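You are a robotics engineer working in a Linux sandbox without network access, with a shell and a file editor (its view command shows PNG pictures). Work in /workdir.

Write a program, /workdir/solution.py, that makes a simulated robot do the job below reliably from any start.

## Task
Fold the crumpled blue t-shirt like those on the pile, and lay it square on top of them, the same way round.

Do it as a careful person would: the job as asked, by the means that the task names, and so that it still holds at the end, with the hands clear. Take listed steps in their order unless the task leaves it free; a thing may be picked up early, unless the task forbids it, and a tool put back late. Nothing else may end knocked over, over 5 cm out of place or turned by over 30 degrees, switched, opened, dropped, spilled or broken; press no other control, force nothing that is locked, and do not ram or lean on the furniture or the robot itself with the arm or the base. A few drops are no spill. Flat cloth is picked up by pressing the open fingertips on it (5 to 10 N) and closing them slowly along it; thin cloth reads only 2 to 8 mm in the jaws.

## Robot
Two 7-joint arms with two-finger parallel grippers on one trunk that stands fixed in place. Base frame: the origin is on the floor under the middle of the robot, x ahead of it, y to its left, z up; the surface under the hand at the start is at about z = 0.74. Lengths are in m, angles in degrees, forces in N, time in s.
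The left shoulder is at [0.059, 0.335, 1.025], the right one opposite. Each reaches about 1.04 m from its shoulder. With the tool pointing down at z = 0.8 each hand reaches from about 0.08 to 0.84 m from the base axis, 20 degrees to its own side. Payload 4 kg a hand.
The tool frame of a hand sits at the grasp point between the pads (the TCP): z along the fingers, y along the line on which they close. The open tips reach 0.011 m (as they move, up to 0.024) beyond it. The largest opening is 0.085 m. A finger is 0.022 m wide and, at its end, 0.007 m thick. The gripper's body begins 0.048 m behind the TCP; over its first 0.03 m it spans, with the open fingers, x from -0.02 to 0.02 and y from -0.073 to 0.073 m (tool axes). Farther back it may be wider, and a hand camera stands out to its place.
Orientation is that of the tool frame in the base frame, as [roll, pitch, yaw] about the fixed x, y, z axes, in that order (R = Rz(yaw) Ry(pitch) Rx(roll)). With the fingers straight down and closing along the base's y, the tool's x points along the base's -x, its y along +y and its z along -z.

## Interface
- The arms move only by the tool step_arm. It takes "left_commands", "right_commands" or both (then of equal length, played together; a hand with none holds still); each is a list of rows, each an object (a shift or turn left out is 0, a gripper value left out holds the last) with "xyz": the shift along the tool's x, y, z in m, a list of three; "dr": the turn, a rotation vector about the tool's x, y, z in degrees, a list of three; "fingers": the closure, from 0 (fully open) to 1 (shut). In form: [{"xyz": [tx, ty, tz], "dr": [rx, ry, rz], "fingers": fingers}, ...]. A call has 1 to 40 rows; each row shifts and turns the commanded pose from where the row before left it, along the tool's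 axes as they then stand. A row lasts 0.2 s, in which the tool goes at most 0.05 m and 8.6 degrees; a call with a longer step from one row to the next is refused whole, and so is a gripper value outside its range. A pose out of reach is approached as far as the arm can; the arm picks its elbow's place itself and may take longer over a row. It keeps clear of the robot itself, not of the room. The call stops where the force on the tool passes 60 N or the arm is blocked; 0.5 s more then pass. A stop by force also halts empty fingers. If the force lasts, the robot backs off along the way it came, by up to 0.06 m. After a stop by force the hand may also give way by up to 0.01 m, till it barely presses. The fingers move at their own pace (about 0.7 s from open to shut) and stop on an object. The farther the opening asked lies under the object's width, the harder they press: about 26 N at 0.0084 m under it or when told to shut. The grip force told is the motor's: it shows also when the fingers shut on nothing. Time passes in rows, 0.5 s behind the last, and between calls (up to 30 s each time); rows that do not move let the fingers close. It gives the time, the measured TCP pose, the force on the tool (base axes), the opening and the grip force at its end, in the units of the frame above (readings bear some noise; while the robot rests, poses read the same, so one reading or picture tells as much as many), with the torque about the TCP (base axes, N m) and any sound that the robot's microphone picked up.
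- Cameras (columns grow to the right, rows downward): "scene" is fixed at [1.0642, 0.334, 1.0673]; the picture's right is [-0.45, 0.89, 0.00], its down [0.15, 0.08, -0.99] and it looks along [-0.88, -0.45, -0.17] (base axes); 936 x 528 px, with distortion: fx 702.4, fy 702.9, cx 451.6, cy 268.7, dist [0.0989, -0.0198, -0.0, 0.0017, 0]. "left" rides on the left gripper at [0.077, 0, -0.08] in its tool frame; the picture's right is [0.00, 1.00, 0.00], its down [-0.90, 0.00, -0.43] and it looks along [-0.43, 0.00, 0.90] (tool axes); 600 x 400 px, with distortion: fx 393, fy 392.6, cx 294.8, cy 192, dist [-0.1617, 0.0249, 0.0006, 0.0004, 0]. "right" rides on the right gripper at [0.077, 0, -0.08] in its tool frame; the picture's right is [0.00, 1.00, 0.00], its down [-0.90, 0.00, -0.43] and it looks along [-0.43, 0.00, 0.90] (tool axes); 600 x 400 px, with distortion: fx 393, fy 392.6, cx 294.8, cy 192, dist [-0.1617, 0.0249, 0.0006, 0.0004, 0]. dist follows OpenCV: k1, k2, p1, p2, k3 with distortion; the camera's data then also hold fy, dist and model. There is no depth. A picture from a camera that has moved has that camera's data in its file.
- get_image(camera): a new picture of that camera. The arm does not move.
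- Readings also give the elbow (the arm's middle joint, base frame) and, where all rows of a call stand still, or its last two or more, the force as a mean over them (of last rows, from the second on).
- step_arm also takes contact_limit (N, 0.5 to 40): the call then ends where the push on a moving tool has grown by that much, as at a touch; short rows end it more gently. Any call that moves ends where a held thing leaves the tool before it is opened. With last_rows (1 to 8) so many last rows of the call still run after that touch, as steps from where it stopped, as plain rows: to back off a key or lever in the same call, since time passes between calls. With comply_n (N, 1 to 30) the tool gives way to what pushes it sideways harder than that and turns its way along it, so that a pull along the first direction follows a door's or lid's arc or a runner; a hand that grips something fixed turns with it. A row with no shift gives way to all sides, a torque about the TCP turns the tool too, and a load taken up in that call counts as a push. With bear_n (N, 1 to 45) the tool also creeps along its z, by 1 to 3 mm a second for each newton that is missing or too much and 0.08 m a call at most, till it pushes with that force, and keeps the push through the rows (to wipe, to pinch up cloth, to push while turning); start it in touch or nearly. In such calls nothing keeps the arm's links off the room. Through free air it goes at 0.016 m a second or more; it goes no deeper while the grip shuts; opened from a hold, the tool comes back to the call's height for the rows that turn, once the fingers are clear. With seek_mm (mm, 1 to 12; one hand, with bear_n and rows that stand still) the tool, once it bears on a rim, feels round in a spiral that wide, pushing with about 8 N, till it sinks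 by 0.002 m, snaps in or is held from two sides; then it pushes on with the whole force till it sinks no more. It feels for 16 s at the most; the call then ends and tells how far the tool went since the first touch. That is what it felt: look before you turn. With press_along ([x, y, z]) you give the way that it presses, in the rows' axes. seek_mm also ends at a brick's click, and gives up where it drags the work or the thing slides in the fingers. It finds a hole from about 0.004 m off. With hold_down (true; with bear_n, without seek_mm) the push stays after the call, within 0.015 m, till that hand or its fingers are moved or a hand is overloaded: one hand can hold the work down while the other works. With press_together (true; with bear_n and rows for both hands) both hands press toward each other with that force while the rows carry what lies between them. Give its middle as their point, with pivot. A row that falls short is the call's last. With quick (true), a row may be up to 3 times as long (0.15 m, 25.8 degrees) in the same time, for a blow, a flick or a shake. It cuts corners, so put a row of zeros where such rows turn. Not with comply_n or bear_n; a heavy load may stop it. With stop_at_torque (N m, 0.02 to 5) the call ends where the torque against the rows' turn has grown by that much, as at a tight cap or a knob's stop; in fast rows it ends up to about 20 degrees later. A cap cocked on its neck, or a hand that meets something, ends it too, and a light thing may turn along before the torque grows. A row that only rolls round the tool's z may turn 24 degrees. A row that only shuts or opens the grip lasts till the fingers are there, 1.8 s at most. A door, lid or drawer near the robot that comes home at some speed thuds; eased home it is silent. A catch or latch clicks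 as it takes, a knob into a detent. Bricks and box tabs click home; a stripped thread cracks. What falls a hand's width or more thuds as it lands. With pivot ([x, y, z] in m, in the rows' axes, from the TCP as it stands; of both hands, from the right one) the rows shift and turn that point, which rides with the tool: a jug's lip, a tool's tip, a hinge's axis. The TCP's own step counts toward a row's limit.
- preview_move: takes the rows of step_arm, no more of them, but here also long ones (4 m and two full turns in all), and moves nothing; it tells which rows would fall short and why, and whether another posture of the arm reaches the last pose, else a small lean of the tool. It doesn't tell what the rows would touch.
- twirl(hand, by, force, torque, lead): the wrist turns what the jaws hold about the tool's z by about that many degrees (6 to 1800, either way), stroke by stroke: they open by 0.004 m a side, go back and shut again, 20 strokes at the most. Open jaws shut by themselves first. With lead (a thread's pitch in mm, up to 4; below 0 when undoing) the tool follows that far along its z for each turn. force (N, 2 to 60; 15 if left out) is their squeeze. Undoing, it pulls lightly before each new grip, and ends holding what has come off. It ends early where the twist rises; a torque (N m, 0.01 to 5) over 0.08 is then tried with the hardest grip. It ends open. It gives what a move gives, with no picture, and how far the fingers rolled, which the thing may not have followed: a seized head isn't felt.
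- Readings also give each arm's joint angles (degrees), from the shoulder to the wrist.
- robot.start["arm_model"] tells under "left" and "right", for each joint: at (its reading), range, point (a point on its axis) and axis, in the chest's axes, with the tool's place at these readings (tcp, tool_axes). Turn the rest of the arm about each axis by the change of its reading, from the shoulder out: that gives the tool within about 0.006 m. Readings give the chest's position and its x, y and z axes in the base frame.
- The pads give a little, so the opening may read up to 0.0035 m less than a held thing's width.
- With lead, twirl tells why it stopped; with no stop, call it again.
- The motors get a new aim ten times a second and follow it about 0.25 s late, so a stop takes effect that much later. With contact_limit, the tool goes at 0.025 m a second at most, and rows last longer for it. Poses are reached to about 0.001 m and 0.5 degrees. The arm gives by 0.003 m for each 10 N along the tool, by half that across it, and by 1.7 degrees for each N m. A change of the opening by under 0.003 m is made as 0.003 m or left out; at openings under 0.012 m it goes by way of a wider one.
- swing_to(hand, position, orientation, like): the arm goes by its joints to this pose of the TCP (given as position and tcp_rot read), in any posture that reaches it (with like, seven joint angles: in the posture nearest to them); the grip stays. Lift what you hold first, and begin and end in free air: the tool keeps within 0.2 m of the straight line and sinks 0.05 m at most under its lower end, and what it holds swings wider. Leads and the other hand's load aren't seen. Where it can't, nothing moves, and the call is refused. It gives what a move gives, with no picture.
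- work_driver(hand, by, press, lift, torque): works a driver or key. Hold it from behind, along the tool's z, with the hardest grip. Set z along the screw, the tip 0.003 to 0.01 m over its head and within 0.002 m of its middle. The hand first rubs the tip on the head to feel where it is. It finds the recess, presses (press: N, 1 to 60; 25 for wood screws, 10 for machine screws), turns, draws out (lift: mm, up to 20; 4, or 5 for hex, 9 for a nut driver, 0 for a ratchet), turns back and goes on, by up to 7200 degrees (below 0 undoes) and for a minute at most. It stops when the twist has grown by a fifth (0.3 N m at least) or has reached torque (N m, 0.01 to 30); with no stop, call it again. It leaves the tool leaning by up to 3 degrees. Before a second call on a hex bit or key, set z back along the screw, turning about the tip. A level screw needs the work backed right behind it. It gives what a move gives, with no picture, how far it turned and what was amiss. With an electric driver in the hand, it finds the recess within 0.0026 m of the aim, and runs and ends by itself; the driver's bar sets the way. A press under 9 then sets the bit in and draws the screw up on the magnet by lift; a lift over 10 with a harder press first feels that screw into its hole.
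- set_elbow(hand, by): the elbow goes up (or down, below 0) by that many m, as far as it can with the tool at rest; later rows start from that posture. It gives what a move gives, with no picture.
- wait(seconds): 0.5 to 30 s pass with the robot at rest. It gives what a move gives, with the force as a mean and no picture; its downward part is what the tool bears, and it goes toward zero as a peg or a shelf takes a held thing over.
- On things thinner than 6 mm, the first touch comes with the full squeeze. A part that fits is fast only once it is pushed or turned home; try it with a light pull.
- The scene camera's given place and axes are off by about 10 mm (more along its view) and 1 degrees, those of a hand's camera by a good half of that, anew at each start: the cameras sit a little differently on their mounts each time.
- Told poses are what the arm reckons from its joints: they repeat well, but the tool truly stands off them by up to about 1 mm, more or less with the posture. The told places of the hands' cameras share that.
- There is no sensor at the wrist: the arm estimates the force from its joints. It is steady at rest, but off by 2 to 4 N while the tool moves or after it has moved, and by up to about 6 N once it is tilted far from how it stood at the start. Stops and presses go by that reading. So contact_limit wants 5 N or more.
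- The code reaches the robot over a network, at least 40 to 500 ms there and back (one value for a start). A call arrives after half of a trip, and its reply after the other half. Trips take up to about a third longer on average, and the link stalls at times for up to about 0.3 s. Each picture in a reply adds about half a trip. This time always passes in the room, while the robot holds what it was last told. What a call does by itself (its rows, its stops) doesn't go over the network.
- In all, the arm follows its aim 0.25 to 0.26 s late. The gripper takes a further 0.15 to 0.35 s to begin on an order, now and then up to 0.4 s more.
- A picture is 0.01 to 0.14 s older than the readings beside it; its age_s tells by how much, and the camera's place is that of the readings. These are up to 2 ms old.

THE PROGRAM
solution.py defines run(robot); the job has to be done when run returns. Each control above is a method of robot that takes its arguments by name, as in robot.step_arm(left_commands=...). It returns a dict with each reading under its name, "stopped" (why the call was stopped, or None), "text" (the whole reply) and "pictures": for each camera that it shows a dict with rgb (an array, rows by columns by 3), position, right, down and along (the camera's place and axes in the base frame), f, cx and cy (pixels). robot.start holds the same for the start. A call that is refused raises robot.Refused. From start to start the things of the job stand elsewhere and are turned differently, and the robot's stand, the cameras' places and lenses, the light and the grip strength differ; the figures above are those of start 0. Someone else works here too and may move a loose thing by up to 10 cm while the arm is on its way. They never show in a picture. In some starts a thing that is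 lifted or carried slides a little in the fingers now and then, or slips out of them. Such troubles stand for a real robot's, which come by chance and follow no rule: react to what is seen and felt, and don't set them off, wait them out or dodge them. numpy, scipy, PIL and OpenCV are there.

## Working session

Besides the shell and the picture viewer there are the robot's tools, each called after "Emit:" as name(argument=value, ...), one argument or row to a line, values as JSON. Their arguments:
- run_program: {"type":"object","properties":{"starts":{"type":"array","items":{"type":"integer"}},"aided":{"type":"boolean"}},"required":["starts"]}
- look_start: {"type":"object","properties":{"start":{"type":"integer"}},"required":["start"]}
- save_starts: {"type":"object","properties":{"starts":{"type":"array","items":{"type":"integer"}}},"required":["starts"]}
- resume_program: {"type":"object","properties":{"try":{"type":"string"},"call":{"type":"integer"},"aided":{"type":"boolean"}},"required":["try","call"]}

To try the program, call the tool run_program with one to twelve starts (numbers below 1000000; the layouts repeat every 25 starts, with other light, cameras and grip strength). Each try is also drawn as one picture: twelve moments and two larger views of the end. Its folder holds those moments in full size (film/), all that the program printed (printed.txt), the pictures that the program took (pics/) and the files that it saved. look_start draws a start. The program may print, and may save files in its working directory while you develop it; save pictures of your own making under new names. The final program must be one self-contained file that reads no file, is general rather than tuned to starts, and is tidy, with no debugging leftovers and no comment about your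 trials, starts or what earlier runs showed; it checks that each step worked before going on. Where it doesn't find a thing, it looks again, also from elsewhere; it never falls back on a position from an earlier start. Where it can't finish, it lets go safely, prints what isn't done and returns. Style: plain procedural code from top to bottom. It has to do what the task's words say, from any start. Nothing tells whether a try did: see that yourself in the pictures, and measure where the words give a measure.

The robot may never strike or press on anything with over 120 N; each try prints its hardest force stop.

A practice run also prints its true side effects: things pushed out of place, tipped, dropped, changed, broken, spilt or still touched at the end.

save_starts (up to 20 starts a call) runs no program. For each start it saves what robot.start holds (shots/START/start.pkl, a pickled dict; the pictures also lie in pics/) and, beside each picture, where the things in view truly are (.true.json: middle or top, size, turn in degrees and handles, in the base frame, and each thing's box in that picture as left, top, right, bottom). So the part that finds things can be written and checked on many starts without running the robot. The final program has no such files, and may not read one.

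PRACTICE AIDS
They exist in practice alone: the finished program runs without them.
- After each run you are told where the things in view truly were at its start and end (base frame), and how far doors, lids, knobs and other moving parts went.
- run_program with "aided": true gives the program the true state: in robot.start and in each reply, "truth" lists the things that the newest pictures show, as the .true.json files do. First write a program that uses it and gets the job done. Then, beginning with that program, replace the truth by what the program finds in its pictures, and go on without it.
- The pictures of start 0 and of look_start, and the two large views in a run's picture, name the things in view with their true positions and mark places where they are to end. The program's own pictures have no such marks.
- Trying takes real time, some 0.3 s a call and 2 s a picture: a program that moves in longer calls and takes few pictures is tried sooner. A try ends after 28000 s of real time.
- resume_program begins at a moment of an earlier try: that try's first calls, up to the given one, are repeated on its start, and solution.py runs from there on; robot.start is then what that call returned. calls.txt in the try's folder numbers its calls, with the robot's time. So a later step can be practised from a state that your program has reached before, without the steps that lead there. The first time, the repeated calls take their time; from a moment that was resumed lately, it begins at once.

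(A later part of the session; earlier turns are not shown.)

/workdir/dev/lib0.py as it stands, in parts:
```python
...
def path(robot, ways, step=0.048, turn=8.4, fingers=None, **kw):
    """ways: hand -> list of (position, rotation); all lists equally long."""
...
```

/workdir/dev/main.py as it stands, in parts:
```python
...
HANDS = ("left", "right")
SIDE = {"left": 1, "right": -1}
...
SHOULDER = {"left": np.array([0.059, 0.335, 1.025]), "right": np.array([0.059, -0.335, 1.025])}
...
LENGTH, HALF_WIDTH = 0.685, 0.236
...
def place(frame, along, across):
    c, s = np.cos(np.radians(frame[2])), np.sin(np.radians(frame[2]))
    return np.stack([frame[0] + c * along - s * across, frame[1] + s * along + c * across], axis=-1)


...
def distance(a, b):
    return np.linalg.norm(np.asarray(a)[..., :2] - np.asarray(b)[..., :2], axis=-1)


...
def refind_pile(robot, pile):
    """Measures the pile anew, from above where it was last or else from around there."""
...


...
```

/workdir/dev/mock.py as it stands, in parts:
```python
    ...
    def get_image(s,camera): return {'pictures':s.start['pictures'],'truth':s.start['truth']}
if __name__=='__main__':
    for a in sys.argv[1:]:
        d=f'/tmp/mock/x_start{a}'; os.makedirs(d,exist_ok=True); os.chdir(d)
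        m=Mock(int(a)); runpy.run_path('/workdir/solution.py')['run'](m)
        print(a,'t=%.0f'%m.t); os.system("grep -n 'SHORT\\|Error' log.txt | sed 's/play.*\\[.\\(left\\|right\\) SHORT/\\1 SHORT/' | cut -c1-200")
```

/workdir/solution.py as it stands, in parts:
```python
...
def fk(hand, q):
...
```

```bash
    if np.abs(widths.sum(0) - 2 * HALF_WIDTH).max() > 0.045 or np.abs(hem).max() > 0.035:
        return None
    return np.r_[place(frame, np.median(hem) - LENGTH, 0), frame[2]]


def body_frame(view, frame):
    """The shirt's frame, set midway between its side seams."""
    stations = np.linspace(0.34, LENGTH - 0.04, 8)
    middles = [(side_edge(view, frame, "left", t) - side_edge(view, frame, "right", t)) / 2 for t in stations]
    slope, offset = np.polyfit(stations, middles, 1)
    return np.r_[place(frame, 0, offset), frame[2] + np.degrees(np.arctan(slope))]


def unflatness(view, frame, table):
    """By how much the outline differs at worst from that of a flat shirt, apart from the sleeves' ends."""
    errors = []
    for hand in HANDS:
        errors += [side_edge(view, frame, hand, t) - HALF_WIDTH for t in np.linspace(0.34, LENGTH - 0.04, 6)]
        errors.append(min(side_edge(view, frame, hand, 0.15) - HALF_WIDTH - 0.02, 0))
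        errors.append(ends(view, frame, SIDE[hand] * 0.19)[1] - LENGTH)
        errors += [ends(view, frame, SIDE[hand] * across)[0] - along for along, across in SHOULDER_LINE]
        overhang = max(table["front"] - place(frame, 0, SIDE[hand] * 0.075)[0], 0)
        errors.append(max(ends(view, frame, SIDE[hand] * 0.075)[0] - overhang, 0))
    return np.abs(errors).max()


# Making room

def lane_cost(lane, table, pile):
    """How awkward it is to spread the shirt with its collar at this frame, in metres of shortfall."""
    corners = {hand: place(lane, LENGTH, SIDE[hand] * HALF_WIDTH) for hand in HANDS}
    right_side = np.vstack([place(lane, SLEEVE_TIP[0], -SLEEVE_TIP[1]), place(lane, np.linspace(0.3, LENGTH, 9), -HALF_WIDTH)])
    cost = 3 * max(0.03 - beyond(pile, right_side).min(), 0) + 3 * max(corners["left"][1] + 0.03 - table["left"], 0)
    cost += 0.6 * max(table["front"] - lane[0], 0) + 0.0005 * abs(lane[2])
    for hand in HANDS:
        far = distance(place(lane, LENGTH - 0.025, SIDE[hand] * np.array([0.1, 0.21])), SHOULDER[hand]).max()
        cost += 0.2 * max(far - 0.88, 0) + max(far - FAR_REACH, 0) + 3 * max(corners[hand][0] + 0.02 - table["back"], 0)
        cost += 3 * within_reach(hand, [*place(lane, 0, SIDE[hand] * 0.22), TABLE + LENGTH])[1]
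    return cost


def choose_lane(table, pile):
    """The frame in which to spread the shirt, to the left of the pile, and its cost."""
    lanes = [np.array([table["front"] + x, pile["frame"][1] + y, angle]) for angle in (0, -4, -8, -12, -16)
             for x in np.arange(-0.03, 0.081, 0.01) for y in np.arange(0.54, 0.76, 0.03)]
    costs = [lane_cost(lane, table, pile) for lane in lanes]
    return lanes[np.argmin(costs)], min(costs)


def slide_pile(robot, pile, y):
    """Pushes the pile along the table by its lowest shirt, with the right hand's open fingers, to y."""
    x, start = pile["frame"][:2]
    way = np.sign(y - start)

    def pushing(middle, gap):
        spot = np.array([x, middle - way * (pile["width"] / 2 + 0.012 + gap)])
        goal = within_reach("right", [*spot, TABLE + 0.02, -90 * way, 0, 18 * way])[0]
        axes = attitude(*goal[3:])
        goal[:3] = np.r_[spot, TABLE + 0.005 + 0.011 * abs(axes[2, 0]) + 0.05 * abs(axes[2, 1])] - 0.011 * axes[:, 2]
        return goal

    travel(robot, {"right": [pushing(start, 0.03) + 0.13 * UP],
                   "left": [lookout("left", 0.5, max(start + 0.55, y + 0.55, 0.3))]}, closure=0.0)
    stops = [pushing(start, 0.03)] + [pushing(middle, 0) for middle in np.linspace(start, y, 4)]
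    travel(robot, {"right": stops + [pushing(y, 0.03), pushing(y, 0.03) + 0.13 * UP]}, [0.03] + [0.015] * 5 + [0.04])
    pile["frame"] = np.r_[x, y, pile["frame"][2]]


def clear_lane(robot, table, pile):
    """Chooses the lane, and first pushes the pile to the right if the arms can't work beside it."""
    lane, cost = choose_lane(table, pile)
    for y in np.arange(pile["frame"][1] - 0.1, table["right"] + pile["width"] / 2, -0.04):
        if cost > 0.05:
            goal = y
            cost = choose_lane(table, dict(pile, frame=np.r_[pile["frame"][0], y, 0]))[1]
            lane = None
    if lane is None:
        slide_pile(robot, pile, goal)
        refind_pile(robot, pile)
        lane = choose_lane(table, pile)[0]
    return lane


def bring_pile_near(robot, pile):
    """Pushes the pile to the left if the left hand can't reach over it."""
    corner = place(pile["frame"], pile["length"] / 2, 0.11)
    if distance(corner, SHOULDER["left"]) > FAR_REACH:
        y = SHOULDER["left"][1] - np.sqrt((FAR_REACH - 0.04) ** 2 - (corner[0] - SHOULDER["left"][0]) ** 2)
        slide_pile(robot, pile, pile["frame"][1] + y - corner[1])
        refind_pile(robot, pile)


# Spreading the shirt

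def lay_out(robot, frame, hang, run_up, span):
    """Lifts what both hands hold over the frame's origin, draws it taut and lays it down while moving `run_up` along."""
    gap = hand_gap() - 0.01
    ways = abreast(frame, gap, [(0, TABLE + hang + 0.05)])
    for hand in HANDS:
        ways[hand] = [stance(hand) + 0.15 * UP, np.r_[(stance(hand)[:2] + ways[hand][0][:2]) / 2, TABLE + hang - 0.05], ways[hand][0]]
    carry(robot, ways)
    if span > gap + 0.005:
        travel(robot, abreast(frame, span, [(0, TABLE + hang + 0.05)]), contact_limit=6)
    gap = distance(stance("left"), stance("right")) - 0.02
    way = np.sign(run_up)
    carry(robot, abreast(frame, gap, [(way * 0.06, TABLE + hang - 0.03), (run_up / 2, TABLE + 0.48 * hang),
                                      (run_up - way * 0.05, TABLE + 0.07), (run_up, TABLE + 0.035)]), 0.04)
    corner = fingertips("right")[:2]
    release(robot, HANDS)
    return corner


def lay_by_tips(robot, table, pile, lane):
    frame = [table["front"] + 0.55, max(lane[1], pile["frame"][1] + 0.56), 0]
    return lay_out(robot, frame, 0.45, -0.49, 0.76)


def take_two_tips(robot, view, tip, table, pile, lane):
    """Lifts a tip with the left hand, drags the shirt out and takes the tip that trails behind with the right."""
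    x, y = table["front"] + 0.2, lane[1]
    travel(robot, {"right": [[0.42, min(y - 0.55, tip[1] - 0.4, -0.335), 1.1]]})
    pinch(robot, {"left": (inside(view, tip), -20)}, view["middle"], 0.4)
    carry(robot, {"left": [stance("left") + 0.25 * UP, [x, y - 0.19, 1.53, -40], [x, y - 0.15, 1.5, -40], [x, y + 0.29, 1.15, -20, 20]]})
    travel(robot, {"right": [[x + 0.04, y - 0.22, 1.2, 0, 30]]}, closure=0.0)
    view = shirt_view([take_picture(robot, "right")], table, pile)
    if view is None:
        raise Setback("the end of the shirt is not to be seen")
    points = view["outline"]
    tip = points[np.argmax(distance(points, [x, y + 0.6]))]
    pinch(robot, {"right": (inside(view, tip), 10)}, np.array([x, y + 0.29]), 0.4)


def spread_shirt(robot, table, pile, lane):
    """Works the shirt until it lies flat on its face in the lane, collar toward the robot; gives its view and frame."""
    guess, hem_lays = None, 0
    while readings["t"] < PATIENCE:
        view = look_at_shirt(robot, table, pile, lane)
        mark = view["print"]
        frame = hem_frame(view)
        if frame is not None and mark is None and hem_lays < 3:
            body = body_frame(view, frame)
            if distance(body, lane) < 0.05 and unflatness(view, body, table) < 0.022:
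                return view, body
            corners = {hand: view["outline"][np.argmax(view["outline"] @ [1, SIDE[hand]])] for hand in HANDS}
            pinch(robot, {hand: (inside(view, corners[hand], 0.03), 0) for hand in HANDS}, view["middle"])
            guess = lay_out(robot, lane, LENGTH - 0.045, LENGTH - 0.025, 2 * HALF_WIDTH)
            hem_lays += 1
            continue
        hem_lays = 0
        if mark is not None:
            sleeves = {hand: place(mark, LOGO_ALONG - SLEEVE_TIP[0], SIDE[hand] * SLEEVE_TIP[1]) for hand in HANDS}
            guess = sleeves["left"]
            if abs(mark[2]) < 60 and all(distance(view["outline"], sleeve).min() < 0.06 for sleeve in sleeves.values()):
                pinch(robot, {hand: (inside(view, tip_near(view, sleeves[hand])), 0) for hand in HANDS}, view["middle"], 0.4)
                guess = lay_by_tips(robot, table, pile, lane)
                continue
        take_two_tips(robot, view, tip_near(view, guess), table, pile, lane)
        guess = lay_by_tips(robot, table, pile, lane)
    raise Setback("the shirt does not lie flat")


# Folding

def fold_sleeve(robot, hand, view, frame, half, table, pile):
    """Folds a sleeve in, watching the fold with the other hand's camera to bring it to `half` from the middle."""
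    reach = side_edge(view, frame, hand, 0.15) - 0.02
    pinch(robot, {hand: (place(frame, 0.15, SIDE[hand] * reach), frame[2] + SIDE[hand] * TUNE["sleeve_yaw"])}, view["middle"])
    carry_over(robot, {hand: place(frame, 0.15, SIDE[hand] * (2 * half - reach + 0.04))}, 0.02)
    inward = place(frame, 0, -SIDE[hand]) - frame[:2]
    t, s = measure(frame, GRID[cloth_mask(rectified(take_picture(robot, OTHER[hand]), TABLE + 0.008)[0]) & (beyond(pile, GRID) > 0.05)])
    edge = np.median([np.max(SIDE[hand] * s[np.abs(t - along) < 0.005], initial=0.0) for along in np.linspace(0.2, 0.28, 5)])
    carry(robot, {hand: [stance(hand) + np.r_[inward * np.clip(2 * (edge - half), 0, 0.08), 0, 0, 0, 0]]}, 0.02)
    release(robot, [hand], inward * TUNE["sleeve_wipe"])
    travel(robot, {hand: [[*place(frame, 0.2, SIDE[hand] * 0.2), 1.0], lookout(hand, table["front"] + 0.24, frame[1] + SIDE[hand] * 0.15)]}, closure=0.0)


def fold_hem_corner(robot, hand, view, frame):
    """Folds a corner of the hem in, farther than the sleeve, so that the flap stays shut when the shirt hangs."""
    t, s = measure(frame, view["outline"])
    corner = view["outline"][np.argmax(SIDE[hand] * s + 0.4 * t)]
    pinch(robot, {hand: (inside(view, corner, 0.03), 0)}, view["middle"])
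    carry_over(robot, {hand: place(frame, LENGTH - 0.02, SIDE[hand] * (2 * TUNE["hem"] - HALF_WIDTH + 0.03))}, 0.012)
    release(robot, [hand], (place(frame, 0, -SIDE[hand]) - frame[:2]) * TUNE["wipe"])
    travel(robot, {hand: [[*place(frame, 0.4, SIDE[hand] * 0.32), 0.95]]}, closure=0.5)


def strip_edges(view, frame):
    return np.array([[side_edge(view, frame, hand, t) for t in np.linspace(0.09, LENGTH - 0.035, 9)] for hand in HANDS])


def fold_sides(robot, view, frame, table, pile, lane):
    """Folds both sides in, so that a strip as wide as the pile is left; gives its view."""
    for hand in HANDS:
        fold_sleeve(robot, hand, view, frame, pile["width"] / 2, table, pile)
    view = look_at_shirt(robot, table, pile, lane)
    for hand in HANDS:
        fold_hem_corner(robot, hand, view, frame)
    view = look_at_shirt(robot, table, pile, lane)
    edges = strip_edges(view, frame)
    if np.abs(edges[:, :5].sum(0) - pile["width"]).max() > 0.04 or edges.max() > pile["width"] / 2 + 0.025:
        raise Setback("the sides did not fold straight")
    return view


def fold_in_half(robot, view, frame, table, pile, lane):
    """Brings the hem up to the shoulders; gives the frame in the middle of the fold, and the fold's width."""
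    hem = np.median([ends(view, frame, across)[1] for across in (-0.08, 0, 0.08)]) - 0.025
    edges = {hand: SIDE[hand] * (side_edge(view, frame, hand, hem - 0.02) - 0.02) for hand in HANDS}
    pinch(robot, {hand: (place(frame, hem, edges[hand]), 0) for hand in HANDS}, view["middle"])
    carry_over(robot, {hand: place(frame, 2 * pile["length"] - hem + 0.08, edges[hand] - SIDE[hand] * 0.004) for hand in HANDS}, 0.025)
    release(robot, HANDS)


def find_fold(view, frame):
    """The frame in the middle of the folded shirt's far edge, and the shirt's width there."""
    stations = np.linspace(-0.09, 0.09, 7)
    slope, length = np.polyfit(stations, [ends(view, frame, across)[1] for across in stations], 1)
    left, right = [np.median([side_edge(view, frame, hand, length - depth) for depth in (0.03, 0.05, 0.07)]) for hand in HANDS]
    return np.r_[place(frame, length, (left - right) / 2), frame[2]], left + right, length, slope


def lay_on_pile(robot, fold, width, pile):
    """Lifts the shirt by its fold and drapes it face up on the pile, collar first."""
    across = width / 2 - TUNE["inset"]
    pinch(robot, {hand: (place(fold, -0.02, SIDE[hand] * across), fold[2] + SIDE[hand] * 90) for hand in HANDS},
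          place(fold, -0.2, 0), 0.2, 12)
    gap, far, top = hand_gap() + TUNE["taut"], pile["length"] / 2, pile["top"]
    lift = abreast(fold, gap, [(-0.05, TABLE + 0.12), (-0.27, TABLE + 0.34), (-0.27, top + 0.41)], 90)
    over = abreast(pile["frame"], gap, [(far, top + 0.41)], 90)
    carry(robot, {hand: lift[hand] + over[hand] for hand in HANDS}, [0.04, 0.04, 0.04, 0.035])
    carry(robot, abreast(pile["frame"], gap, [(far + 0.02, top + 0.39), (far - 0.04, top + 0.34), (-0.015, top + 0.18),
                                              (0.05 - far, top + 0.07), (0.02 - far, top + 0.04)], 90), 0.025)
    release(robot, HANDS)


def faults(robot, pile):
    """How far the shirt sticks out over the pile, and how far its print is shifted and turned from the pile's."""
    image = rectified(look_at_pile(robot, pile["frame"][:2])[1], pile["top"] + 0.012)[0]
    mask = largest(cloth_mask(image) & (beyond(pile, GRID) < 0.2))
    mark = find_print(image, mask)
    if mark is None:
        return np.inf, np.inf, np.inf
    return beyond(pile, outline(mask)).max(), distance(mark, pile["print"]), abs(mark[2] - pile["print"][2])


def let_go(robot, lane):
    """Sets down over the lane whatever the hands still hold, opens them and lifts them clear."""
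    holding = [hand for hand in HANDS if holds(hand)]
    try:
        if holding and max(stance(hand)[2] for hand in holding) > TABLE + 0.1:
            shift = np.r_[place(lane, 0.3, 0) - np.mean([stance(hand)[:2] for hand in holding], axis=0), 0, 0, 0, 0]
            goals = {hand: stance(hand) + shift + UP * max(1.0 - stance(hand)[2], 0) for hand in HANDS}
            travel(robot, {hand: [goal, np.r_[goal[:2], TABLE + 0.06, goal[3]] if hand in holding else goal]
                           for hand, goal in goals.items()})
    except Setback:
        pass
    release(robot, HANDS, rise=0.1)


def fold_and_stack(robot, table, pile, lane):
    view, frame = spread_shirt(robot, table, pile, lane)
    view = fold_sides(robot, view, frame, table, pile, lane)
    fold_in_half(robot, view, frame, table, pile, lane)
    refind_pile(robot, pile)
    bring_pile_near(robot, pile)
    fold, width, length, slope = find_fold(look_at_shirt(robot, table, pile, lane, TABLE + 0.015), frame)
    if abs(length - pile["length"]) > 0.04:
        raise Setback("the shirt did not fold to the pile's length")
    lay_on_pile(robot, fold, width, pile)
    return faults(robot, pile)


def run(robot):
    readings.update(robot.start)
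    table, pile = survey(robot)
    home = pile["frame"][1]
    lane = clear_lane(robot, table, pile)
    while readings["t"] < PATIENCE:
        try:
            fold_and_stack(robot, table, pile, lane)
            break
        except Setback as setback:
            print("setback", setback)
            let_go(robot, lane)
    if abs(pile["frame"][1] - home) > 0.03:
        slide_pile(robot, pile, home)
        faults(robot, pile)
P
cat > dev/wrap2.py <<'P'


# ---- dev wrapper ----
import sys as _sys, os as _os, time as _time, traceback as _tb, pickle as _pk
_D = {"n": 0, "truth": []}
def _start():
    return int(_os.getcwd().split("start")[-1].split("_")[0])
def _fmt(x):
    if isinstance(x, dict):
        return "{" + ", ".join("%s: %s" % (k, _fmt(v)) for k, v in x.items() if k not in ("mask", "outline")) + "}"
    if isinstance(x, np.ndarray):
        return str(np.round(x, 3).tolist())
    if isinstance(x, (tuple, list)):
        return "(" + ", ".join(_fmt(v) for v in x) + ")"
    if isinstance(x, (float, np.floating)):
        return "%.3f" % x
    return str(x)
class _Proxy:
    def __init__(s, robot):
        s.r = robot; s.start = robot.start; s.Refused = robot.Refused
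    def __getattr__(s, name):
        f = getattr(s.r, name)
        def g(**kw):
            t0 = _time.time(); s0 = readings.get("t", 0)
            try:
                r = f(**kw)
            except s.Refused as e:
                print("   REFUSED", name, e); raise
            _D["n"] += 1
            if name == "get_image":
                for t in r.get("truth", []):
                    if t["name"] == "works t-shirt": _D["shirt"] = t
                _D["truth"] = r.get("truth", [])
                return r
            hands = [h for h in HANDS if h + "_commands" in kw or kw.get("hand") == h]
            txt = [l[:150] for l in r["text"].split("\n") if l and not l.startswith(("t:", "left_", "right_", "chest", "left joints", "right joints"))]
            print("   #%d %s t=%.1f dt=%.1f real=%.0f" % (_D["n"], name[:5], r["t"], r["t"] - s0, _time.time() - t0), " ".join("%s p%s F%s w%.4f q%s" % (h[0], np.round(r[h + "_position"], 3).tolist(), [int(a) for a in r[h + "_force"]], r[h + "_gripper_width"], [int(a) for a in r[h + "_joint angles"]]) for h in hands), txt or "")
            return r
        return g
def _trace(name, enter):
    f = globals()[name]
    def g(*a, **k):
        if enter: print(">", name, "t=%.0f" % readings.get("t", 0), "call", _D["n"], *[_fmt(x) for x in a[1:] if isinstance(x, (str, float)) or name == "pinch"])
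        r = f(*a, **k)
        if r is not None or not enter: print("<", name, _fmt(r))
        return r
    globals()[name] = g
for _n in "survey clear_lane slide_pile take_two_tips lay_out fold_sleeve fold_hem_corner fold_in_half lay_on_pile let_go pinch take_off".split():
    if _n in globals(): _trace(_n, True)
for _n in "pile_outline logo_height hem_frame body_frame unflatness strip_edges find_fold faults fold_edge".split():
    if _n in globals(): _trace(_n, False)
def _save(image, tag):
    cv2.imwrite("o_%03d_%s.png" % (_D["n"], tag), np.clip(image[:, :, ::-1], 0, 255).astype(np.uint8))
def _caller():
    f = _sys._getframe(2)
    while f.f_code.co_name in ("g", "look_at_shirt", "shirt_view", "_sv", "_pv", "_rect"): f = f.f_back
    return f.f_code.co_name
_pv0, _rect0 = plan_view, rectified
def _pv(pictures, z):
    im = _pv0(pictures, z); _save(im, _caller())
    t = _D.get("shirt", {})
    print("  view", _D["n"], _caller(), t.get("own_corners"), t.get("neck"), t.get("lies_open"), t.get("top_z"))
    return im
def _rect(picture, z):
    r = _rect0(picture, z)
    c = _sys._getframe(1).f_code.co_name
    if c in ("faults", "fold_sleeve", "fold_edge", "pile_outline"):
        _save(r[0], c)
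        if c in ("faults", "pile_outline"):
            print("  truth", [(t["name"][:6], t["centre"], t.get("yaw"), t.get("size"), t.get("corners"), t.get("top_z"), t.get("neck")) for t in _D["truth"] if "shirt" in t["name"]])
    return r
plan_view, rectified = _pv, _rect
_run = run
def run(robot):
    out = _sys.stdout
    _sys.stdout = open("log.txt", "w", buffering=1)
    try:
        _variant(_start())
        print("tune", TUNE if "TUNE" in globals() else None)
        _run(_Proxy(robot))
        print("mounts", _fmt({h: m * 1000 for h, m in mounts.items()}))
    except Exception as e:
        _tb.print_exc(file=_sys.stdout)
        out.write("EXC %r\n" % (e,))
    _sys.stdout = out
P
cat > dev/var.py <<'P'
def _variant(n):
    global PATIENCE
    PATIENCE = 330
    k = n // 25
    TUNE.update(sleeve_yaw=[0, 90][k % 2], sleeve_wipe=[0.0, 0.035][k // 2 % 2], wipe=0.04, hem=0.122, inset=0.035)
P
python3 - <<'P'
import sys,pickle,json,glob,time
sys.path.insert(0,'/workdir/dev')
exec(open('/workdir/dev/main.py').read())
from vis import load
D=pickle.load(open('/workdir/dev/set008.pkl','rb'))
table={'front':0.3,'back':1.065}; pile={'frame':np.array([0.539,-0.44,0]),'length':0.372,'width':0.286,'top':0.8}
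for k in D:
    im=D[k]['im'].astype(np.float32)
    mask=largest(cloth_mask(im)&(beyond(pile,GRID)>0.05)&(GRID[...,0]>0.24))
    if k[1]=='end': mask=largest(cloth_mask(im))
    v={"mask": mask, "outline": outline(mask), "middle": GRID[mask].mean(0), "print": find_print(im, mask)}
    f=hem_frame(v); s=''
    if f is not None:
        b=body_frame(v,f); s='hem %s body %s unflat %.3f'%(f.round(3),b.round(3),unflatness(v,b,table))
    if v['print'] is not None:
        m=v['print']; sl={hand: place(m, LOGO_ALONG - SLEEVE_TIP[0], SIDE[hand] * SLEEVE_TIP[1]) for hand in HANDS}
        s+=' print %s miss %s err %s'%(m.round(3),[distance(v['outline'],x).min().round(3) for x in sl.values()],[distance(tip_near(v,sl[h]),D[k]['c'][i]).round(3) for h,i in(('left',3),('right',2))])
    if s or k[1] in('first','hem'): print(k,s)
P
```

```text
('0', 'first')  print [ 0.573  0.209 36.012] miss [np.float64(0.043), np.float64(0.0)] err [np.float64(0.005), np.float64(0.024)]
('0', 'folded')  print [  0.883   0.101 -10.66 ] miss [np.float64(0.188), np.float64(0.167)] err [np.float64(0.108), np.float64(0.311)]
('0', 'end')  print [ 0.53  -0.44   1.389] miss [np.float64(0.212), np.float64(0.216)] err [np.float64(0.904), np.float64(0.692)]
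('100', 'first')  print [ 0.566  0.213 36.774] miss [np.float64(0.044), np.float64(0.003)] err [np.float64(0.017), np.float64(0.022)]
('100', 'folded')  print [  0.705   0.088 -12.073] miss [np.float64(0.166), np.float64(0.166)] err [np.float64(0.165), np.float64(0.313)]
('100', 'end')  print [  0.512  -0.382 -19.012] miss [np.float64(0.118), np.float64(0.121)] err [np.float64(0.163), np.float64(0.461)]
('125', 'first') 
('125', 'shoulder')  print [ 0.618  0.261 73.827] miss [np.float64(0.132), np.float64(0.057)] err [np.float64(0.388), np.float64(0.03)]
('125', 'side_right')  print [  0.632   0.239 -10.25 ] miss [np.float64(0.237), np.float64(0.02)] err [np.float64(0.534), np.float64(0.416)]
('125', 'end')  print [ 0.531 -0.439  0.54 ] miss [np.float64(0.211), np.float64(0.217)] err [np.float64(0.822), np.float64(0.857)]
('150', 'first')  print [ 0.571  0.216 38.485] miss [np.float64(0.032), np.float64(0.003)] err [np.float64(0.017), np.float64(0.022)]
('150', 'end')  print [ 0.53  -0.439  0.719] miss [np.float64(0.214), np.float64(0.216)] err [np.float64(0.988), np.float64(0.616)]
('175', 'first') hem [0.162 0.1   0.246] body [0.162 0.098 0.577] unflat 0.256
('175', 'hem') hem [ 0.292  0.11  -0.744] body [ 0.292  0.107 -0.344] unflat 0.011
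('175', 'shoulder') hem [0.264 0.075 3.249] body [0.264 0.064 4.164] unflat 0.040
('200', 'first')  print [ 0.576  0.215 37.837] miss [np.float64(0.027), np.float64(0.003)] err [np.float64(0.017), np.float64(0.019)]
('200', 'end')  print [ 0.532 -0.439  1.642] miss [np.float64(0.212), np.float64(0.216)] err [np.float64(0.732), np.float64(0.784)]
('225', 'first')  print [ 0.593  0.229 43.599] miss [np.float64(0.023), np.float64(0.01)] err [np.float64(0.006), np.float64(0.021)]
('225', 'side_left')  print [  0.757   0.355 155.777] miss [np.float64(0.171), np.float64(0.231)] err [np.float64(0.031), np.float64(0.462)]
('225', 'side_right')  print [  0.757   0.354 155.748] miss [np.float64(0.17), np.float64(0.23)] err [np.float64(0.033), np.float64(0.462)]
('225', 'end')  print [ 0.53  -0.442  2.226] miss [np.float64(0.209), np.float64(0.216)] err [np.float64(0.813), np.float64(0.974)]
('25', 'first')  print [ 0.573  0.214 36.079] miss [np.float64(0.037), np.float64(0.001)] err [np.float64(0.016), np.float64(0.016)]
('25', 'folded')  print [ 0.787  0.129 -7.845] miss [np.float64(0.163), np.float64(0.178)] err [np.float64(0.208), np.float64(0.334)]
('25', 'end')  print [ 0.77   0.128 -8.791] miss [np.float64(0.182), np.float64(0.182)] err [np.float64(0.206), np.float64(0.316)]
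('250', 'first')  print [ 0.572  0.218 39.032] miss [np.float64(0.012), np.float64(0.001)] err [np.float64(0.024), np.float64(0.023)]
('250', 'folded')  print [ 0.772  0.109 16.021] miss [np.float64(0.111), np.float64(0.159)] err [np.float64(0.043), np.float64(0.319)]
('250', 'end')  print [ 0.756  0.103 15.313] miss [np.float64(0.128), np.float64(0.174)] err [np.float64(0.024), np.float64(0.3)]
('275', 'first')  print [ 0.571  0.216 33.772] miss [np.float64(0.042), np.float64(0.01)] err [np.float64(0.015), np.float64(0.019)]
('50', 'first')  print [ 0.56   0.204 41.775] miss [np.float64(0.041), np.float64(0.003)] err [np.float64(0.008), np.float64(0.025)]
('75', 'first') hem [ 0.162  0.102 -0.979] body [ 0.162  0.108 -1.542] unflat 0.256
('75', 'hem') hem [0.299 0.091 0.747] body [0.299 0.095 0.769] unflat 0.012
('75', 'shoulder') hem [0.276 0.093 2.231] body [0.277 0.074 3.959] unflat 0.026
```

```bash
cd /workdir; cat > dev/mock2.py <<'P'
"""Kinematic stand-in with a crude renderer; the shirt's shape follows the program's stage."""
import sys, os, json, runpy, numpy as np, cv2
sys.path.insert(0,'/workdir/dev')
from mock import Mock
from scipy.spatial.transform import Rotation as Rot
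HALF=np.array([(0,0.022),(0.075,0),(0.095,0.018),(0.198,0.063),(0.28,0.11),(0.29,0.16),(0.237,0.273),(0.236,0.685)])
FLAT=np.vstack([HALF,HALF[::-1]*[-1,1]])[:,::-1]
def sym(h): h=np.array(h); return np.vstack([h,h[::-1]*[1,-1]])
def put(fr,p):
    c,s=np.cos(np.radians(fr[2])),np.sin(np.radians(fr[2])); p=np.array(p,float)
    return np.column_stack([fr[0]+c*p[:,0]-s*p[:,1],fr[1]+s*p[:,0]+c*p[:,1]])
class M(Mock):
    def __init__(s,i):
        super().__init__(i)
        T=s.start['truth']; s.pile=np.array(max((t for t in T if t['name'].startswith('folded')),key=lambda t:t['centre'][2])['centre'][:2]); s.p0=s.pile.copy()
        s.xf=s.pile[0]-0.239; sh=[t for t in T if t['name']=='works t-shirt'][0]; c=np.array(sh['centre'][:2]); tip=np.array(sh['own_corners'][3][:2])
        a=np.arctan2(*(tip-c)[::-1]); s.shirt=np.array([tip]+[c+0.13*np.array([np.cos(a+k),np.sin(a+k)]) for k in np.linspace(0.3,6,12)])
        s.noise=cv2.GaussianBlur(np.random.RandomState(0).randn(900,1600).astype('f'),(0,0),2.5)*0.15
        for h in('left','right'): s.start['pictures'][h]=s.render(h)
    def render(s,h):
        pic=dict(s.start['pictures'][h]); p,R,_,_=s.arm[h].fk(s.q[h])
        pic['position']=p+R@[0.077,0,-0.08]; pic['right']=R@[0,1,0]; pic['down']=R@[-0.9028,0,-0.43]; pic['along']=R@[-0.43,0,0.9028]
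        uv=np.dstack(np.meshgrid(np.arange(600.),np.arange(400.))).reshape(-1,1,2)
        n=cv2.undistortPoints(uv,np.array([[pic['f'],0,pic['cx']],[0,pic['fy'],pic['cy']],[0,0,1]]),np.array(pic['dist'])).reshape(400,600,2)
        ray=n[...,:1]*pic['right']+n[...,1:]*pic['down']+pic['along']
        def hit(z): return pic['position'][:2]+ray[...,:2]*((z-pic['position'][2])/np.minimum(ray[...,2:],-1e-3))
        def cell(q): return ((q+[0.2,1.5])/0.002)
        tex=np.zeros((900,1600,3),'f')+(80,80,90)
        a,b=cell(np.array([s.xf,s.p0[1]-0.41])).astype(int),cell(np.array([s.xf+0.765,s.p0[1]+1.29])).astype(int)
        tex[a[0]:b[0],a[1]:b[1]]=(150,100,65); tex*=1+s.noise[...,None]
        a=cell(np.array([s.xf+0.42,s.p0[1]+0.99])).astype(int); tex[a[0]:b[0],a[1]:b[1]]=130
        if s.shirt is not None: cv2.fillPoly(tex,[cell(s.shirt)[:,::-1].round().astype(np.int32)],(35,65,140))
        q=cell(hit(0.742)).astype('f'); im=cv2.remap(tex,q[...,1],q[...,0],cv2.INTER_LINEAR)
        for z in(0.745,0.76,0.78,0.799):
            d=hit(z)-s.pile; im[(abs(d[...,0])<0.186)&(abs(d[...,1])<0.143)]=(35,65,140)
        im[(abs(d[...,0]+0.009)<0.025)&(abs(d[...,1])<0.025)]=(230,200,70)
        im[(abs(d[...,0]+0.065)<0.008)&(abs(d[...,1])<0.08)]=(220,220,230)
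        pic['rgb']=np.clip(im,0,255).astype(np.uint8); return pic
    def get_image(s,camera):
        return {'pictures':{camera:s.render(camera)},'truth':s.start['truth']}
    def step_arm(s,**kw):
        r=super().step_arm(**kw)
        f=sys._getframe(1); st={}
        while f: st.setdefault(f.f_code.co_name,f.f_locals); f=f.f_back
        if 'slide_pile' in st: s.pile=np.array([s.pile[0],st['slide_pile']['y']])
        elif 'lay_by_tips' in st and 'lay_out' in st: s.shirt=put([s.xf,st['lay_out']['frame'][1],0],sym([(0.05,0.37),(0.13,0.3),(0.13,0.24),(0.545,0.236)]))
        elif 'lay_out' in st: s.shirt=put(st['lay_out']['frame'],FLAT)
        elif 'take_two_tips' in st and 'carry' in st: L=st['take_two_tips']; s.shirt=put([L['x'],L['y'],0],[(0,-0.15),(0.1,0),(0.1,0.2),(-0.1,0.2),(-0.08,0)])
        elif 'fold_sleeve' in st: s.shirt=put(st['fold_sleeve']['frame'],sym([(0.02,0),(0,0.075),(0.04,0.15),(0.4,0.143),(0.64,0.235),(0.685,0.13)]))
        elif 'fold_hem_corner' in st: s.shirt=put(st['fold_hem_corner']['frame'],sym([(0.02,0),(0,0.075),(0.04,0.148),(0.685,0.122)]))
        elif 'fold_in_half' in st: s.shirt=put(st['fold_in_half']['frame'],sym([(0.02,0),(0,0.075),(0.04,0.148),(0.365,0.137)]))
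        elif 'lay_on_pile' in st: s.shirt=None
        return r
if __name__=='__main__':
    for a in sys.argv[1:]:
        d=f'/tmp/mock/x_start{a}'; os.makedirs(d,exist_ok=True); os.chdir(d); os.system('rm -f o_*')
        m=M(int(a)); runpy.run_path('/workdir/solution.py')['run'](m)
        print(a,'t=%.0f'%m.t,'xf %.2f'%m.xf,m.p0,flush=True); os.system("grep  'SHORT\\|Error\\|^< clear_lane\\|^> slide\\|^setback\\|REFUSED' log.txt | sed 's/ t=.*\\[.\\(left\\|right\\) SHORT/ \\1 SHORT/' | cut -c1-170 | head -12")
P
cat > dev/mk.sh <<'P'
#!/bin/bash
cd /workdir; cat dev/main.py dev/wrap2.py dev/var.py > solution.py
P
bash dev/mk.sh; time python3 dev/mock2.py 0; grep -v '^   #' /tmp/mock/x_start0/log.txt | cut -c1-250
```

```text
0 t=178 xf 0.30 [ 0.539 -0.44 ]
< clear_lane [0.3, 0.19, -16.0]
tune {'hem': 0.122, 'wipe': 0.04, 'sleeve_yaw': 0, 'sleeve_wipe': 0.0, 'inset': 0.035, 'taut': 0.0}
> survey t=0 call 0
  view 5 survey [[0.459, -0.029, 0.742], [0.496, -0.126, 0.741], [0.623, -0.007, 0.741], [0.364, -0.054, 0.741]] [0.544, 0.011, 0.742] 0.16 0.843
< logo_height 0.799
  truth [('works ', [0.534, -0.022, 0.771], None, None, [[0.629, -0.133, 0.766], [0.608, 0.108, 0.742], [0.377, 0.01, 0.745], [0.368, -0.079, 0.745]], 0.843, [0.544, 0.011, 0.742]), ('folded', [0.539, -0.44, 0.789], -90.0, [0.286, 0.372, 0.02], None,
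< pile_outline {frame: [0.539, -0.44, 0.0], length: 0.370, width: 0.284, top: 0.799, print: [0.531, -0.44, -0.037]}
  view 8 table_edges [[0.459, -0.029, 0.742], [0.496, -0.126, 0.741], [0.623, -0.007, 0.741], [0.364, -0.054, 0.741]] [0.544, 0.011, 0.742] 0.16 0.843
< survey ({front: 0.300, back: 1.064, right: -0.852, left: 0.550}, {frame: [0.539, -0.44, 0.0], length: 0.370, width: 0.284, top: 0.799, print: [0.531, -0.44, -0.037]})
> clear_lane t=14 call 8
< clear_lane [0.3, 0.19, -16.0]
  view 11 spread_shirt [[0.459, -0.029, 0.742], [0.496, -0.126, 0.741], [0.623, -0.007, 0.741], [0.364, -0.054, 0.741]] [0.544, 0.011, 0.742] 0.16 0.843
< hem_frame None
> take_two_tips t=17 call 11
> pinch t=20 call 12 {left: ([0.388, -0.048], -20)} [0.53, -0.022] 0.400
  view 17 take_two_tips [[0.459, -0.029, 0.742], [0.496, -0.126, 0.741], [0.623, -0.007, 0.741], [0.364, -0.054, 0.741]] [0.544, 0.011, 0.742] 0.16 0.843
> pinch t=36 call 17 {right: ([0.503, 0.062], 10)} [0.5, 0.48] 0.400
> lay_out t=40 call 19 0.450 -0.490 0.760
< lay_out [0.36, -0.18]
  view 26 spread_shirt [[0.459, -0.029, 0.742], [0.496, -0.126, 0.741], [0.623, -0.007, 0.741], [0.364, -0.054, 0.741]] [0.544, 0.011, 0.742] 0.16 0.843
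< hem_frame [0.159, 0.192, -0.244]
< body_frame [0.159, 0.19, -0.001]
> pinch t=55 call 26 {left: ([0.822, 0.403], 0), right: ([0.822, -0.024], 0)} [0.585, 0.19]
> lay_out t=60 call 28 0.640 0.660 0.472
< lay_out [0.88, -0.208]
  view 35 spread_shirt [[0.459, -0.029, 0.742], [0.496, -0.126, 0.741], [0.623, -0.007, 0.741], [0.364, -0.054, 0.741]] [0.544, 0.011, 0.742] 0.16 0.843
< hem_frame [0.3, 0.191, -16.113]
< body_frame [0.299, 0.19, -15.932]
< unflatness 0.004
> fold_sleeve t=77 call 35 left 0.142
> pinch t=77 call 35 {left: ([0.517, 0.407], -15.932)} [0.638, 0.093]
> fold_sleeve t=91 call 42 right 0.142
> pinch t=91 call 42 {right: ([0.371, -0.107], -15.932)} [0.638, 0.093]
  view 52 fold_sides [[0.459, -0.029, 0.742], [0.496, -0.126, 0.741], [0.623, -0.007, 0.741], [0.364, -0.054, 0.741]] [0.544, 0.011, 0.742] 0.16 0.843
> fold_hem_corner t=106 call 52 left
> pinch t=106 call 52 {left: ([0.958, 0.216], 0)} [0.657, 0.088]
> fold_hem_corner t=118 call 57 right
> pinch t=118 call 57 {right: ([0.845, -0.18], 0)} [0.657, 0.088]
  view 65 fold_sides [[0.459, -0.029, 0.742], [0.496, -0.126, 0.741], [0.623, -0.007, 0.741], [0.364, -0.054, 0.741]] [0.544, 0.011, 0.742] 0.16 0.843
< strip_edges [[0.148, 0.145, 0.142, 0.14, 0.137, 0.134, 0.131, 0.127, 0.124], [0.145, 0.144, 0.141, 0.139, 0.136, 0.133, 0.13, 0.127, 0.124]]
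> fold_in_half t=134 call 65
> pinch t=134 call 65 {left: ([0.962, 0.11], 0), right: ([0.904, -0.092], 0)} [0.625, 0.098]
  truth [('works ', [0.534, -0.022, 0.771], None, None, [[0.629, -0.133, 0.766], [0.608, 0.108, 0.742], [0.377, 0.01, 0.745], [0.368, -0.079, 0.745]], 0.843, [0.544, 0.011, 0.742]), ('folded', [0.539, -0.44, 0.789], -90.0, [0.286, 0.372, 0.02], None,
< pile_outline {frame: [0.54, -0.44, 0.0], length: 0.372, width: 0.284, top: 0.799, print: [0.531, -0.44, -0.054]}
  view 75 fold_and_stack [[0.459, -0.029, 0.742], [0.496, -0.126, 0.741], [0.623, -0.007, 0.741], [0.364, -0.054, 0.741]] [0.544, 0.011, 0.742] 0.16 0.843
< find_fold ([0.65, 0.092, -15.932], 0.280, 0.364, -0.003)
> lay_on_pile t=154 call 75 0.280
> pinch t=154 call 75 {left: ([0.66, 0.198], 74.068), right: ([0.602, -0.004], -105.932)} [0.458, 0.147] 0.200 12
  truth [('works ', [0.534, -0.022, 0.771], None, None, [[0.629, -0.133, 0.766], [0.608, 0.108, 0.742], [0.377, 0.01, 0.745], [0.368, -0.079, 0.745]], 0.843, [0.544, 0.011, 0.742]), ('folded', [0.539, -0.44, 0.789], -90.0, [0.286, 0.372, 0.02], None,
< faults (-0.002, 0.001, 0.006)
mounts {left: [-0.127, -0.432, -0.322, 0.219, -0.402, 1.683], right: [0.537, 0.452, -0.002, -0.266, -0.058, 1.661]}
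real	0m33.681s
user	0m20.441s
sys	0m1.576s
```

```bash
cd /workdir; python3 - <<'P'
src=open('/workdir/dev/main.py').read().replace("0.0005 * abs(lane[2])","0.001 * abs(lane[2])")
exec(src)
L={0:(.3,-.44),1:(.25,-.19),2:(.25,-.39),5:(.35,-.54),6:(.2,-.34),7:(.3,-.64),9:(.2,-.44),10:(.2,.06),12:(.2,-.54),13:(.3,-.54),14:(.25,-.09),15:(.35,-.69),16:(.35,-.29),17:(.25,-.29),18:(.25,-.59),19:(.35,-.64),20:(.2,-.74)}
for i,(xf,yp) in L.items():
    table={'front':xf,'back':xf+0.765,'left':yp+0.99,'right':yp-0.41}
    for sh in (0,0.1,0.18,0.26):
        pile={'frame':np.array([xf+0.239,yp-sh,0]),'length':0.372,'width':0.286,'top':0.8}
        lane,c=choose_lane(table,pile)
        far=[distance(place(lane, LENGTH - 0.025, SIDE[hand] * np.array([0.1, 0.21])), SHOULDER[hand]).round(2).tolist() for hand in HANDS]
        print(i,xf,yp,sh,(lane-[xf,0,0]).round(2),round(c,3),far)
        if c<0.04: break
P
```

```text
0 0.3 -0.44 0 [ 0.   0.1 -4. ] 0.024 [[0.92, 0.92], [0.94, 0.9]]
1 0.25 -0.19 0 [  0.     0.38 -16.  ] 0.023 [[0.85, 0.89], [0.91, 0.84]]
2 0.25 -0.39 0 [ 0.    0.15 -4.  ] 0.01 [[0.87, 0.86], [0.91, 0.87]]
5 0.35 -0.54 0 [-0.03  0.15 -8.  ] 0.057 [[0.95, 0.95], [0.95, 0.9]]
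5 0.35 -0.54 0.1 [-0.03 -0.01  0.  ] 0.057 [[0.95, 0.93], [0.95, 0.93]]
5 0.35 -0.54 0.18 [-0.03  0.    0.  ] 0.057 [[0.95, 0.93], [0.95, 0.93]]
5 0.35 -0.54 0.26 [-0.03 -0.05  0.  ] 0.066 [[0.96, 0.94], [0.94, 0.92]]
6 0.2 -0.34 0 [ 0.    0.23 -8.  ] 0.008 [[0.81, 0.82], [0.87, 0.81]]
7 0.3 -0.64 0 [ 0.   -0.01  0.  ] 0.02 [[0.93, 0.91], [0.93, 0.91]]
9 0.2 -0.44 0 [ 0.    0.22 -8.  ] 0.008 [[0.82, 0.82], [0.86, 0.81]]
10 0.2 0.06 0 [ -0.03   0.63 -16.  ] 0.105 [[0.8, 0.86], [0.99, 0.9]]
10 0.2 0.06 0.1 [-1.0e-02  5.3e-01 -1.6e+01] 0.035 [[0.8, 0.85], [0.94, 0.86]]
12 0.2 -0.54 0 [0.02 0.   0.  ] 0.0 [[0.85, 0.83], [0.85, 0.83]]
13 0.3 -0.54 0 [0. 0. 0.] 0.02 [[0.93, 0.91], [0.93, 0.91]]
14 0.25 -0.09 0 [ -0.02   0.48 -16.  ] 0.042 [[0.84, 0.88], [0.95, 0.86]]
14 0.25 -0.09 0.1 [  0.     0.38 -16.  ] 0.023 [[0.85, 0.89], [0.91, 0.84]]
15 0.35 -0.69 0 [-0.03  0.    0.  ] 0.057 [[0.95, 0.93], [0.95, 0.93]]
15 0.35 -0.69 0.1 [-0.03 -0.04  0.  ] 0.063 [[0.96, 0.94], [0.94, 0.92]]
15 0.35 -0.69 0.18 [-0.03 -0.12  0.  ] 0.091 [[0.99, 0.95], [0.93, 0.92]]
15 0.35 -0.69 0.26 [-0.03 -0.2   0.  ] 0.128 [[1.02, 0.98], [0.92, 0.92]]
16 0.35 -0.29 0 [ -0.03   0.28 -16.  ] 0.068 [[0.93, 0.95], [0.93, 0.87]]
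16 0.35 -0.29 0.1 [ -0.03   0.21 -12.  ] 0.063 [[0.94, 0.95], [0.94, 0.89]]
16 0.35 -0.29 0.18 [-0.03  0.13 -8.  ] 0.056 [[0.95, 0.95], [0.94, 0.9]]
16 0.35 -0.29 0.26 [-0.03  0.14 -8.  ] 0.055 [[0.95, 0.95], [0.94, 0.9]]
17 0.25 -0.29 0 [  0.     0.28 -12.  ] 0.016 [[0.86, 0.88], [0.9, 0.84]]
18 0.25 -0.59 0 [0.   0.01 0.  ] 0.001 [[0.88, 0.86], [0.89, 0.86]]
19 0.35 -0.64 0 [-0.03 -0.01  0.  ] 0.057 [[0.95, 0.93], [0.95, 0.93]]
19 0.35 -0.64 0.1 [-0.03  0.01  0.  ] 0.057 [[0.95, 0.93], [0.95, 0.93]]
19 0.35 -0.64 0.18 [-0.03 -0.07  0.  ] 0.072 [[0.97, 0.94], [0.94, 0.92]]
19 0.35 -0.64 0.26 [-0.03 -0.15  0.  ] 0.104 [[1.0, 0.96], [0.92, 0.92]]
20 0.2 -0.74 0 [ 0.04 -0.02  0.  ] 0.0 [[0.88, 0.85], [0.87, 0.85]]
```

```bash
cd /workdir; python3 - <<'P'
s=open('dev/main.py').read()
s=s.replace("0.0005 * abs(lane[2])","0.001 * abs(lane[2])")
a=s.index("def clear_lane"); b=s.index("def bring_pile_near")
s=s[:a]+'''def clear_lane(robot, table, pile):
    """Chooses the lane, after pushing the pile to the right if that gives the arms a much better one."""
    lane, cost = choose_lane(table, pile)
    x, y, angle = pile["frame"]
    aside = max(y - 0.2, table["right"] + pile["width"] / 2 + 0.04)
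    if choose_lane(table, dict(pile, frame=[x, aside, angle]))[1] > cost - 0.02:
        return lane
    slide_pile(robot, pile, aside)
    refind_pile(robot, pile)
    return choose_lane(table, pile)[0]


'''+s[b:]
open('dev/main.py','w').write(s)
P
bash dev/mk.sh; (python3 dev/mock2.py 1 3 5 6 7 10 12 14 > /tmp/a.txt 2>&1 & python3 dev/mock2.py 15 16 17 18 19 20 22 13 > /tmp/b.txt 2>&1; wait); cat /tmp/a.txt /tmp/b.txt
```

```text
1 t=177 xf 0.25 [ 0.489 -0.19 ]
< clear_lane [0.25, 0.38, -16.0]
3 t=175 xf 0.25 [ 0.489 -0.39 ]
< clear_lane [0.25, 0.15, -4.0]
5 t=204 xf 0.35 [ 0.589 -0.54 ]
< clear_lane [0.32, 0.15, -8.0]
> slide_pile t=153 call 72 -0.330
> slide_pile t=191 call 88 -0.540
6 t=176 xf 0.20 [ 0.439 -0.34 ]
< clear_lane [0.2, 0.23, -8.0]
7 t=202 xf 0.30 [ 0.539 -0.64 ]
< clear_lane [0.3, -0.01, 0.0]
> slide_pile t=151 call 72 -0.387
> slide_pile t=188 call 88 -0.640
10 t=200 xf 0.20 [0.439 0.06 ]
> slide_pile t=14 call 8 -0.140
< clear_lane [0.2, 0.43, -16.0]
   #66 step_ right SHORT row 3 0.003 0 [ 38.  89.  19.   6. -15.  37.  -8.]']
> slide_pile t=187 call 88 0.060
12 t=196 xf 0.20 [ 0.439 -0.54 ]
< clear_lane [0.22, 0.0, 0.0]
> slide_pile t=150 call 72 -0.482
> slide_pile t=185 call 88 -0.540
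14 t=201 xf 0.25 [ 0.489 -0.09 ]
> slide_pile t=15 call 8 -0.290
< clear_lane [0.25, 0.28, -12.0]
> slide_pile t=188 call 88 -0.090
15 t=206 xf 0.35 [ 0.589 -0.69 ]
< clear_lane [0.32, 0.0, 0.0]
> slide_pile t=153 call 72 -0.327
> slide_pile t=191 call 88 -0.690
16 t=177 xf 0.35 [ 0.589 -0.29 ]
< clear_lane [0.32, 0.28, -16.0]
17 t=176 xf 0.25 [ 0.489 -0.29 ]
< clear_lane [0.25, 0.28, -12.0]
18 t=198 xf 0.25 [ 0.489 -0.59 ]
< clear_lane [0.25, 0.01, 0.0]
> slide_pile t=149 call 72 -0.437
> slide_pile t=186 call 88 -0.590
19 t=203 xf 0.35 [ 0.589 -0.64 ]
< clear_lane [0.32, -0.01, 0.0]
> slide_pile t=151 call 72 -0.327
> slide_pile t=189 call 88 -0.640
EXC ValueError('zero-size array to reduction operation maximum which has no identity')
20 t=14 xf 0.20 [ 0.439 -0.74 ]
ValueError: zero-size array to reduction operation maximum which has no identity
22 t=177 xf 0.20 [ 0.439 -0.44 ]
< clear_lane [0.2, 0.22, -8.0]
13 t=197 xf 0.30 [ 0.539 -0.54 ]
< clear_lane [0.3, 0.0, 0.0]
> slide_pile t=149 call 72 -0.389
> slide_pile t=185 call 88 -0.540
```

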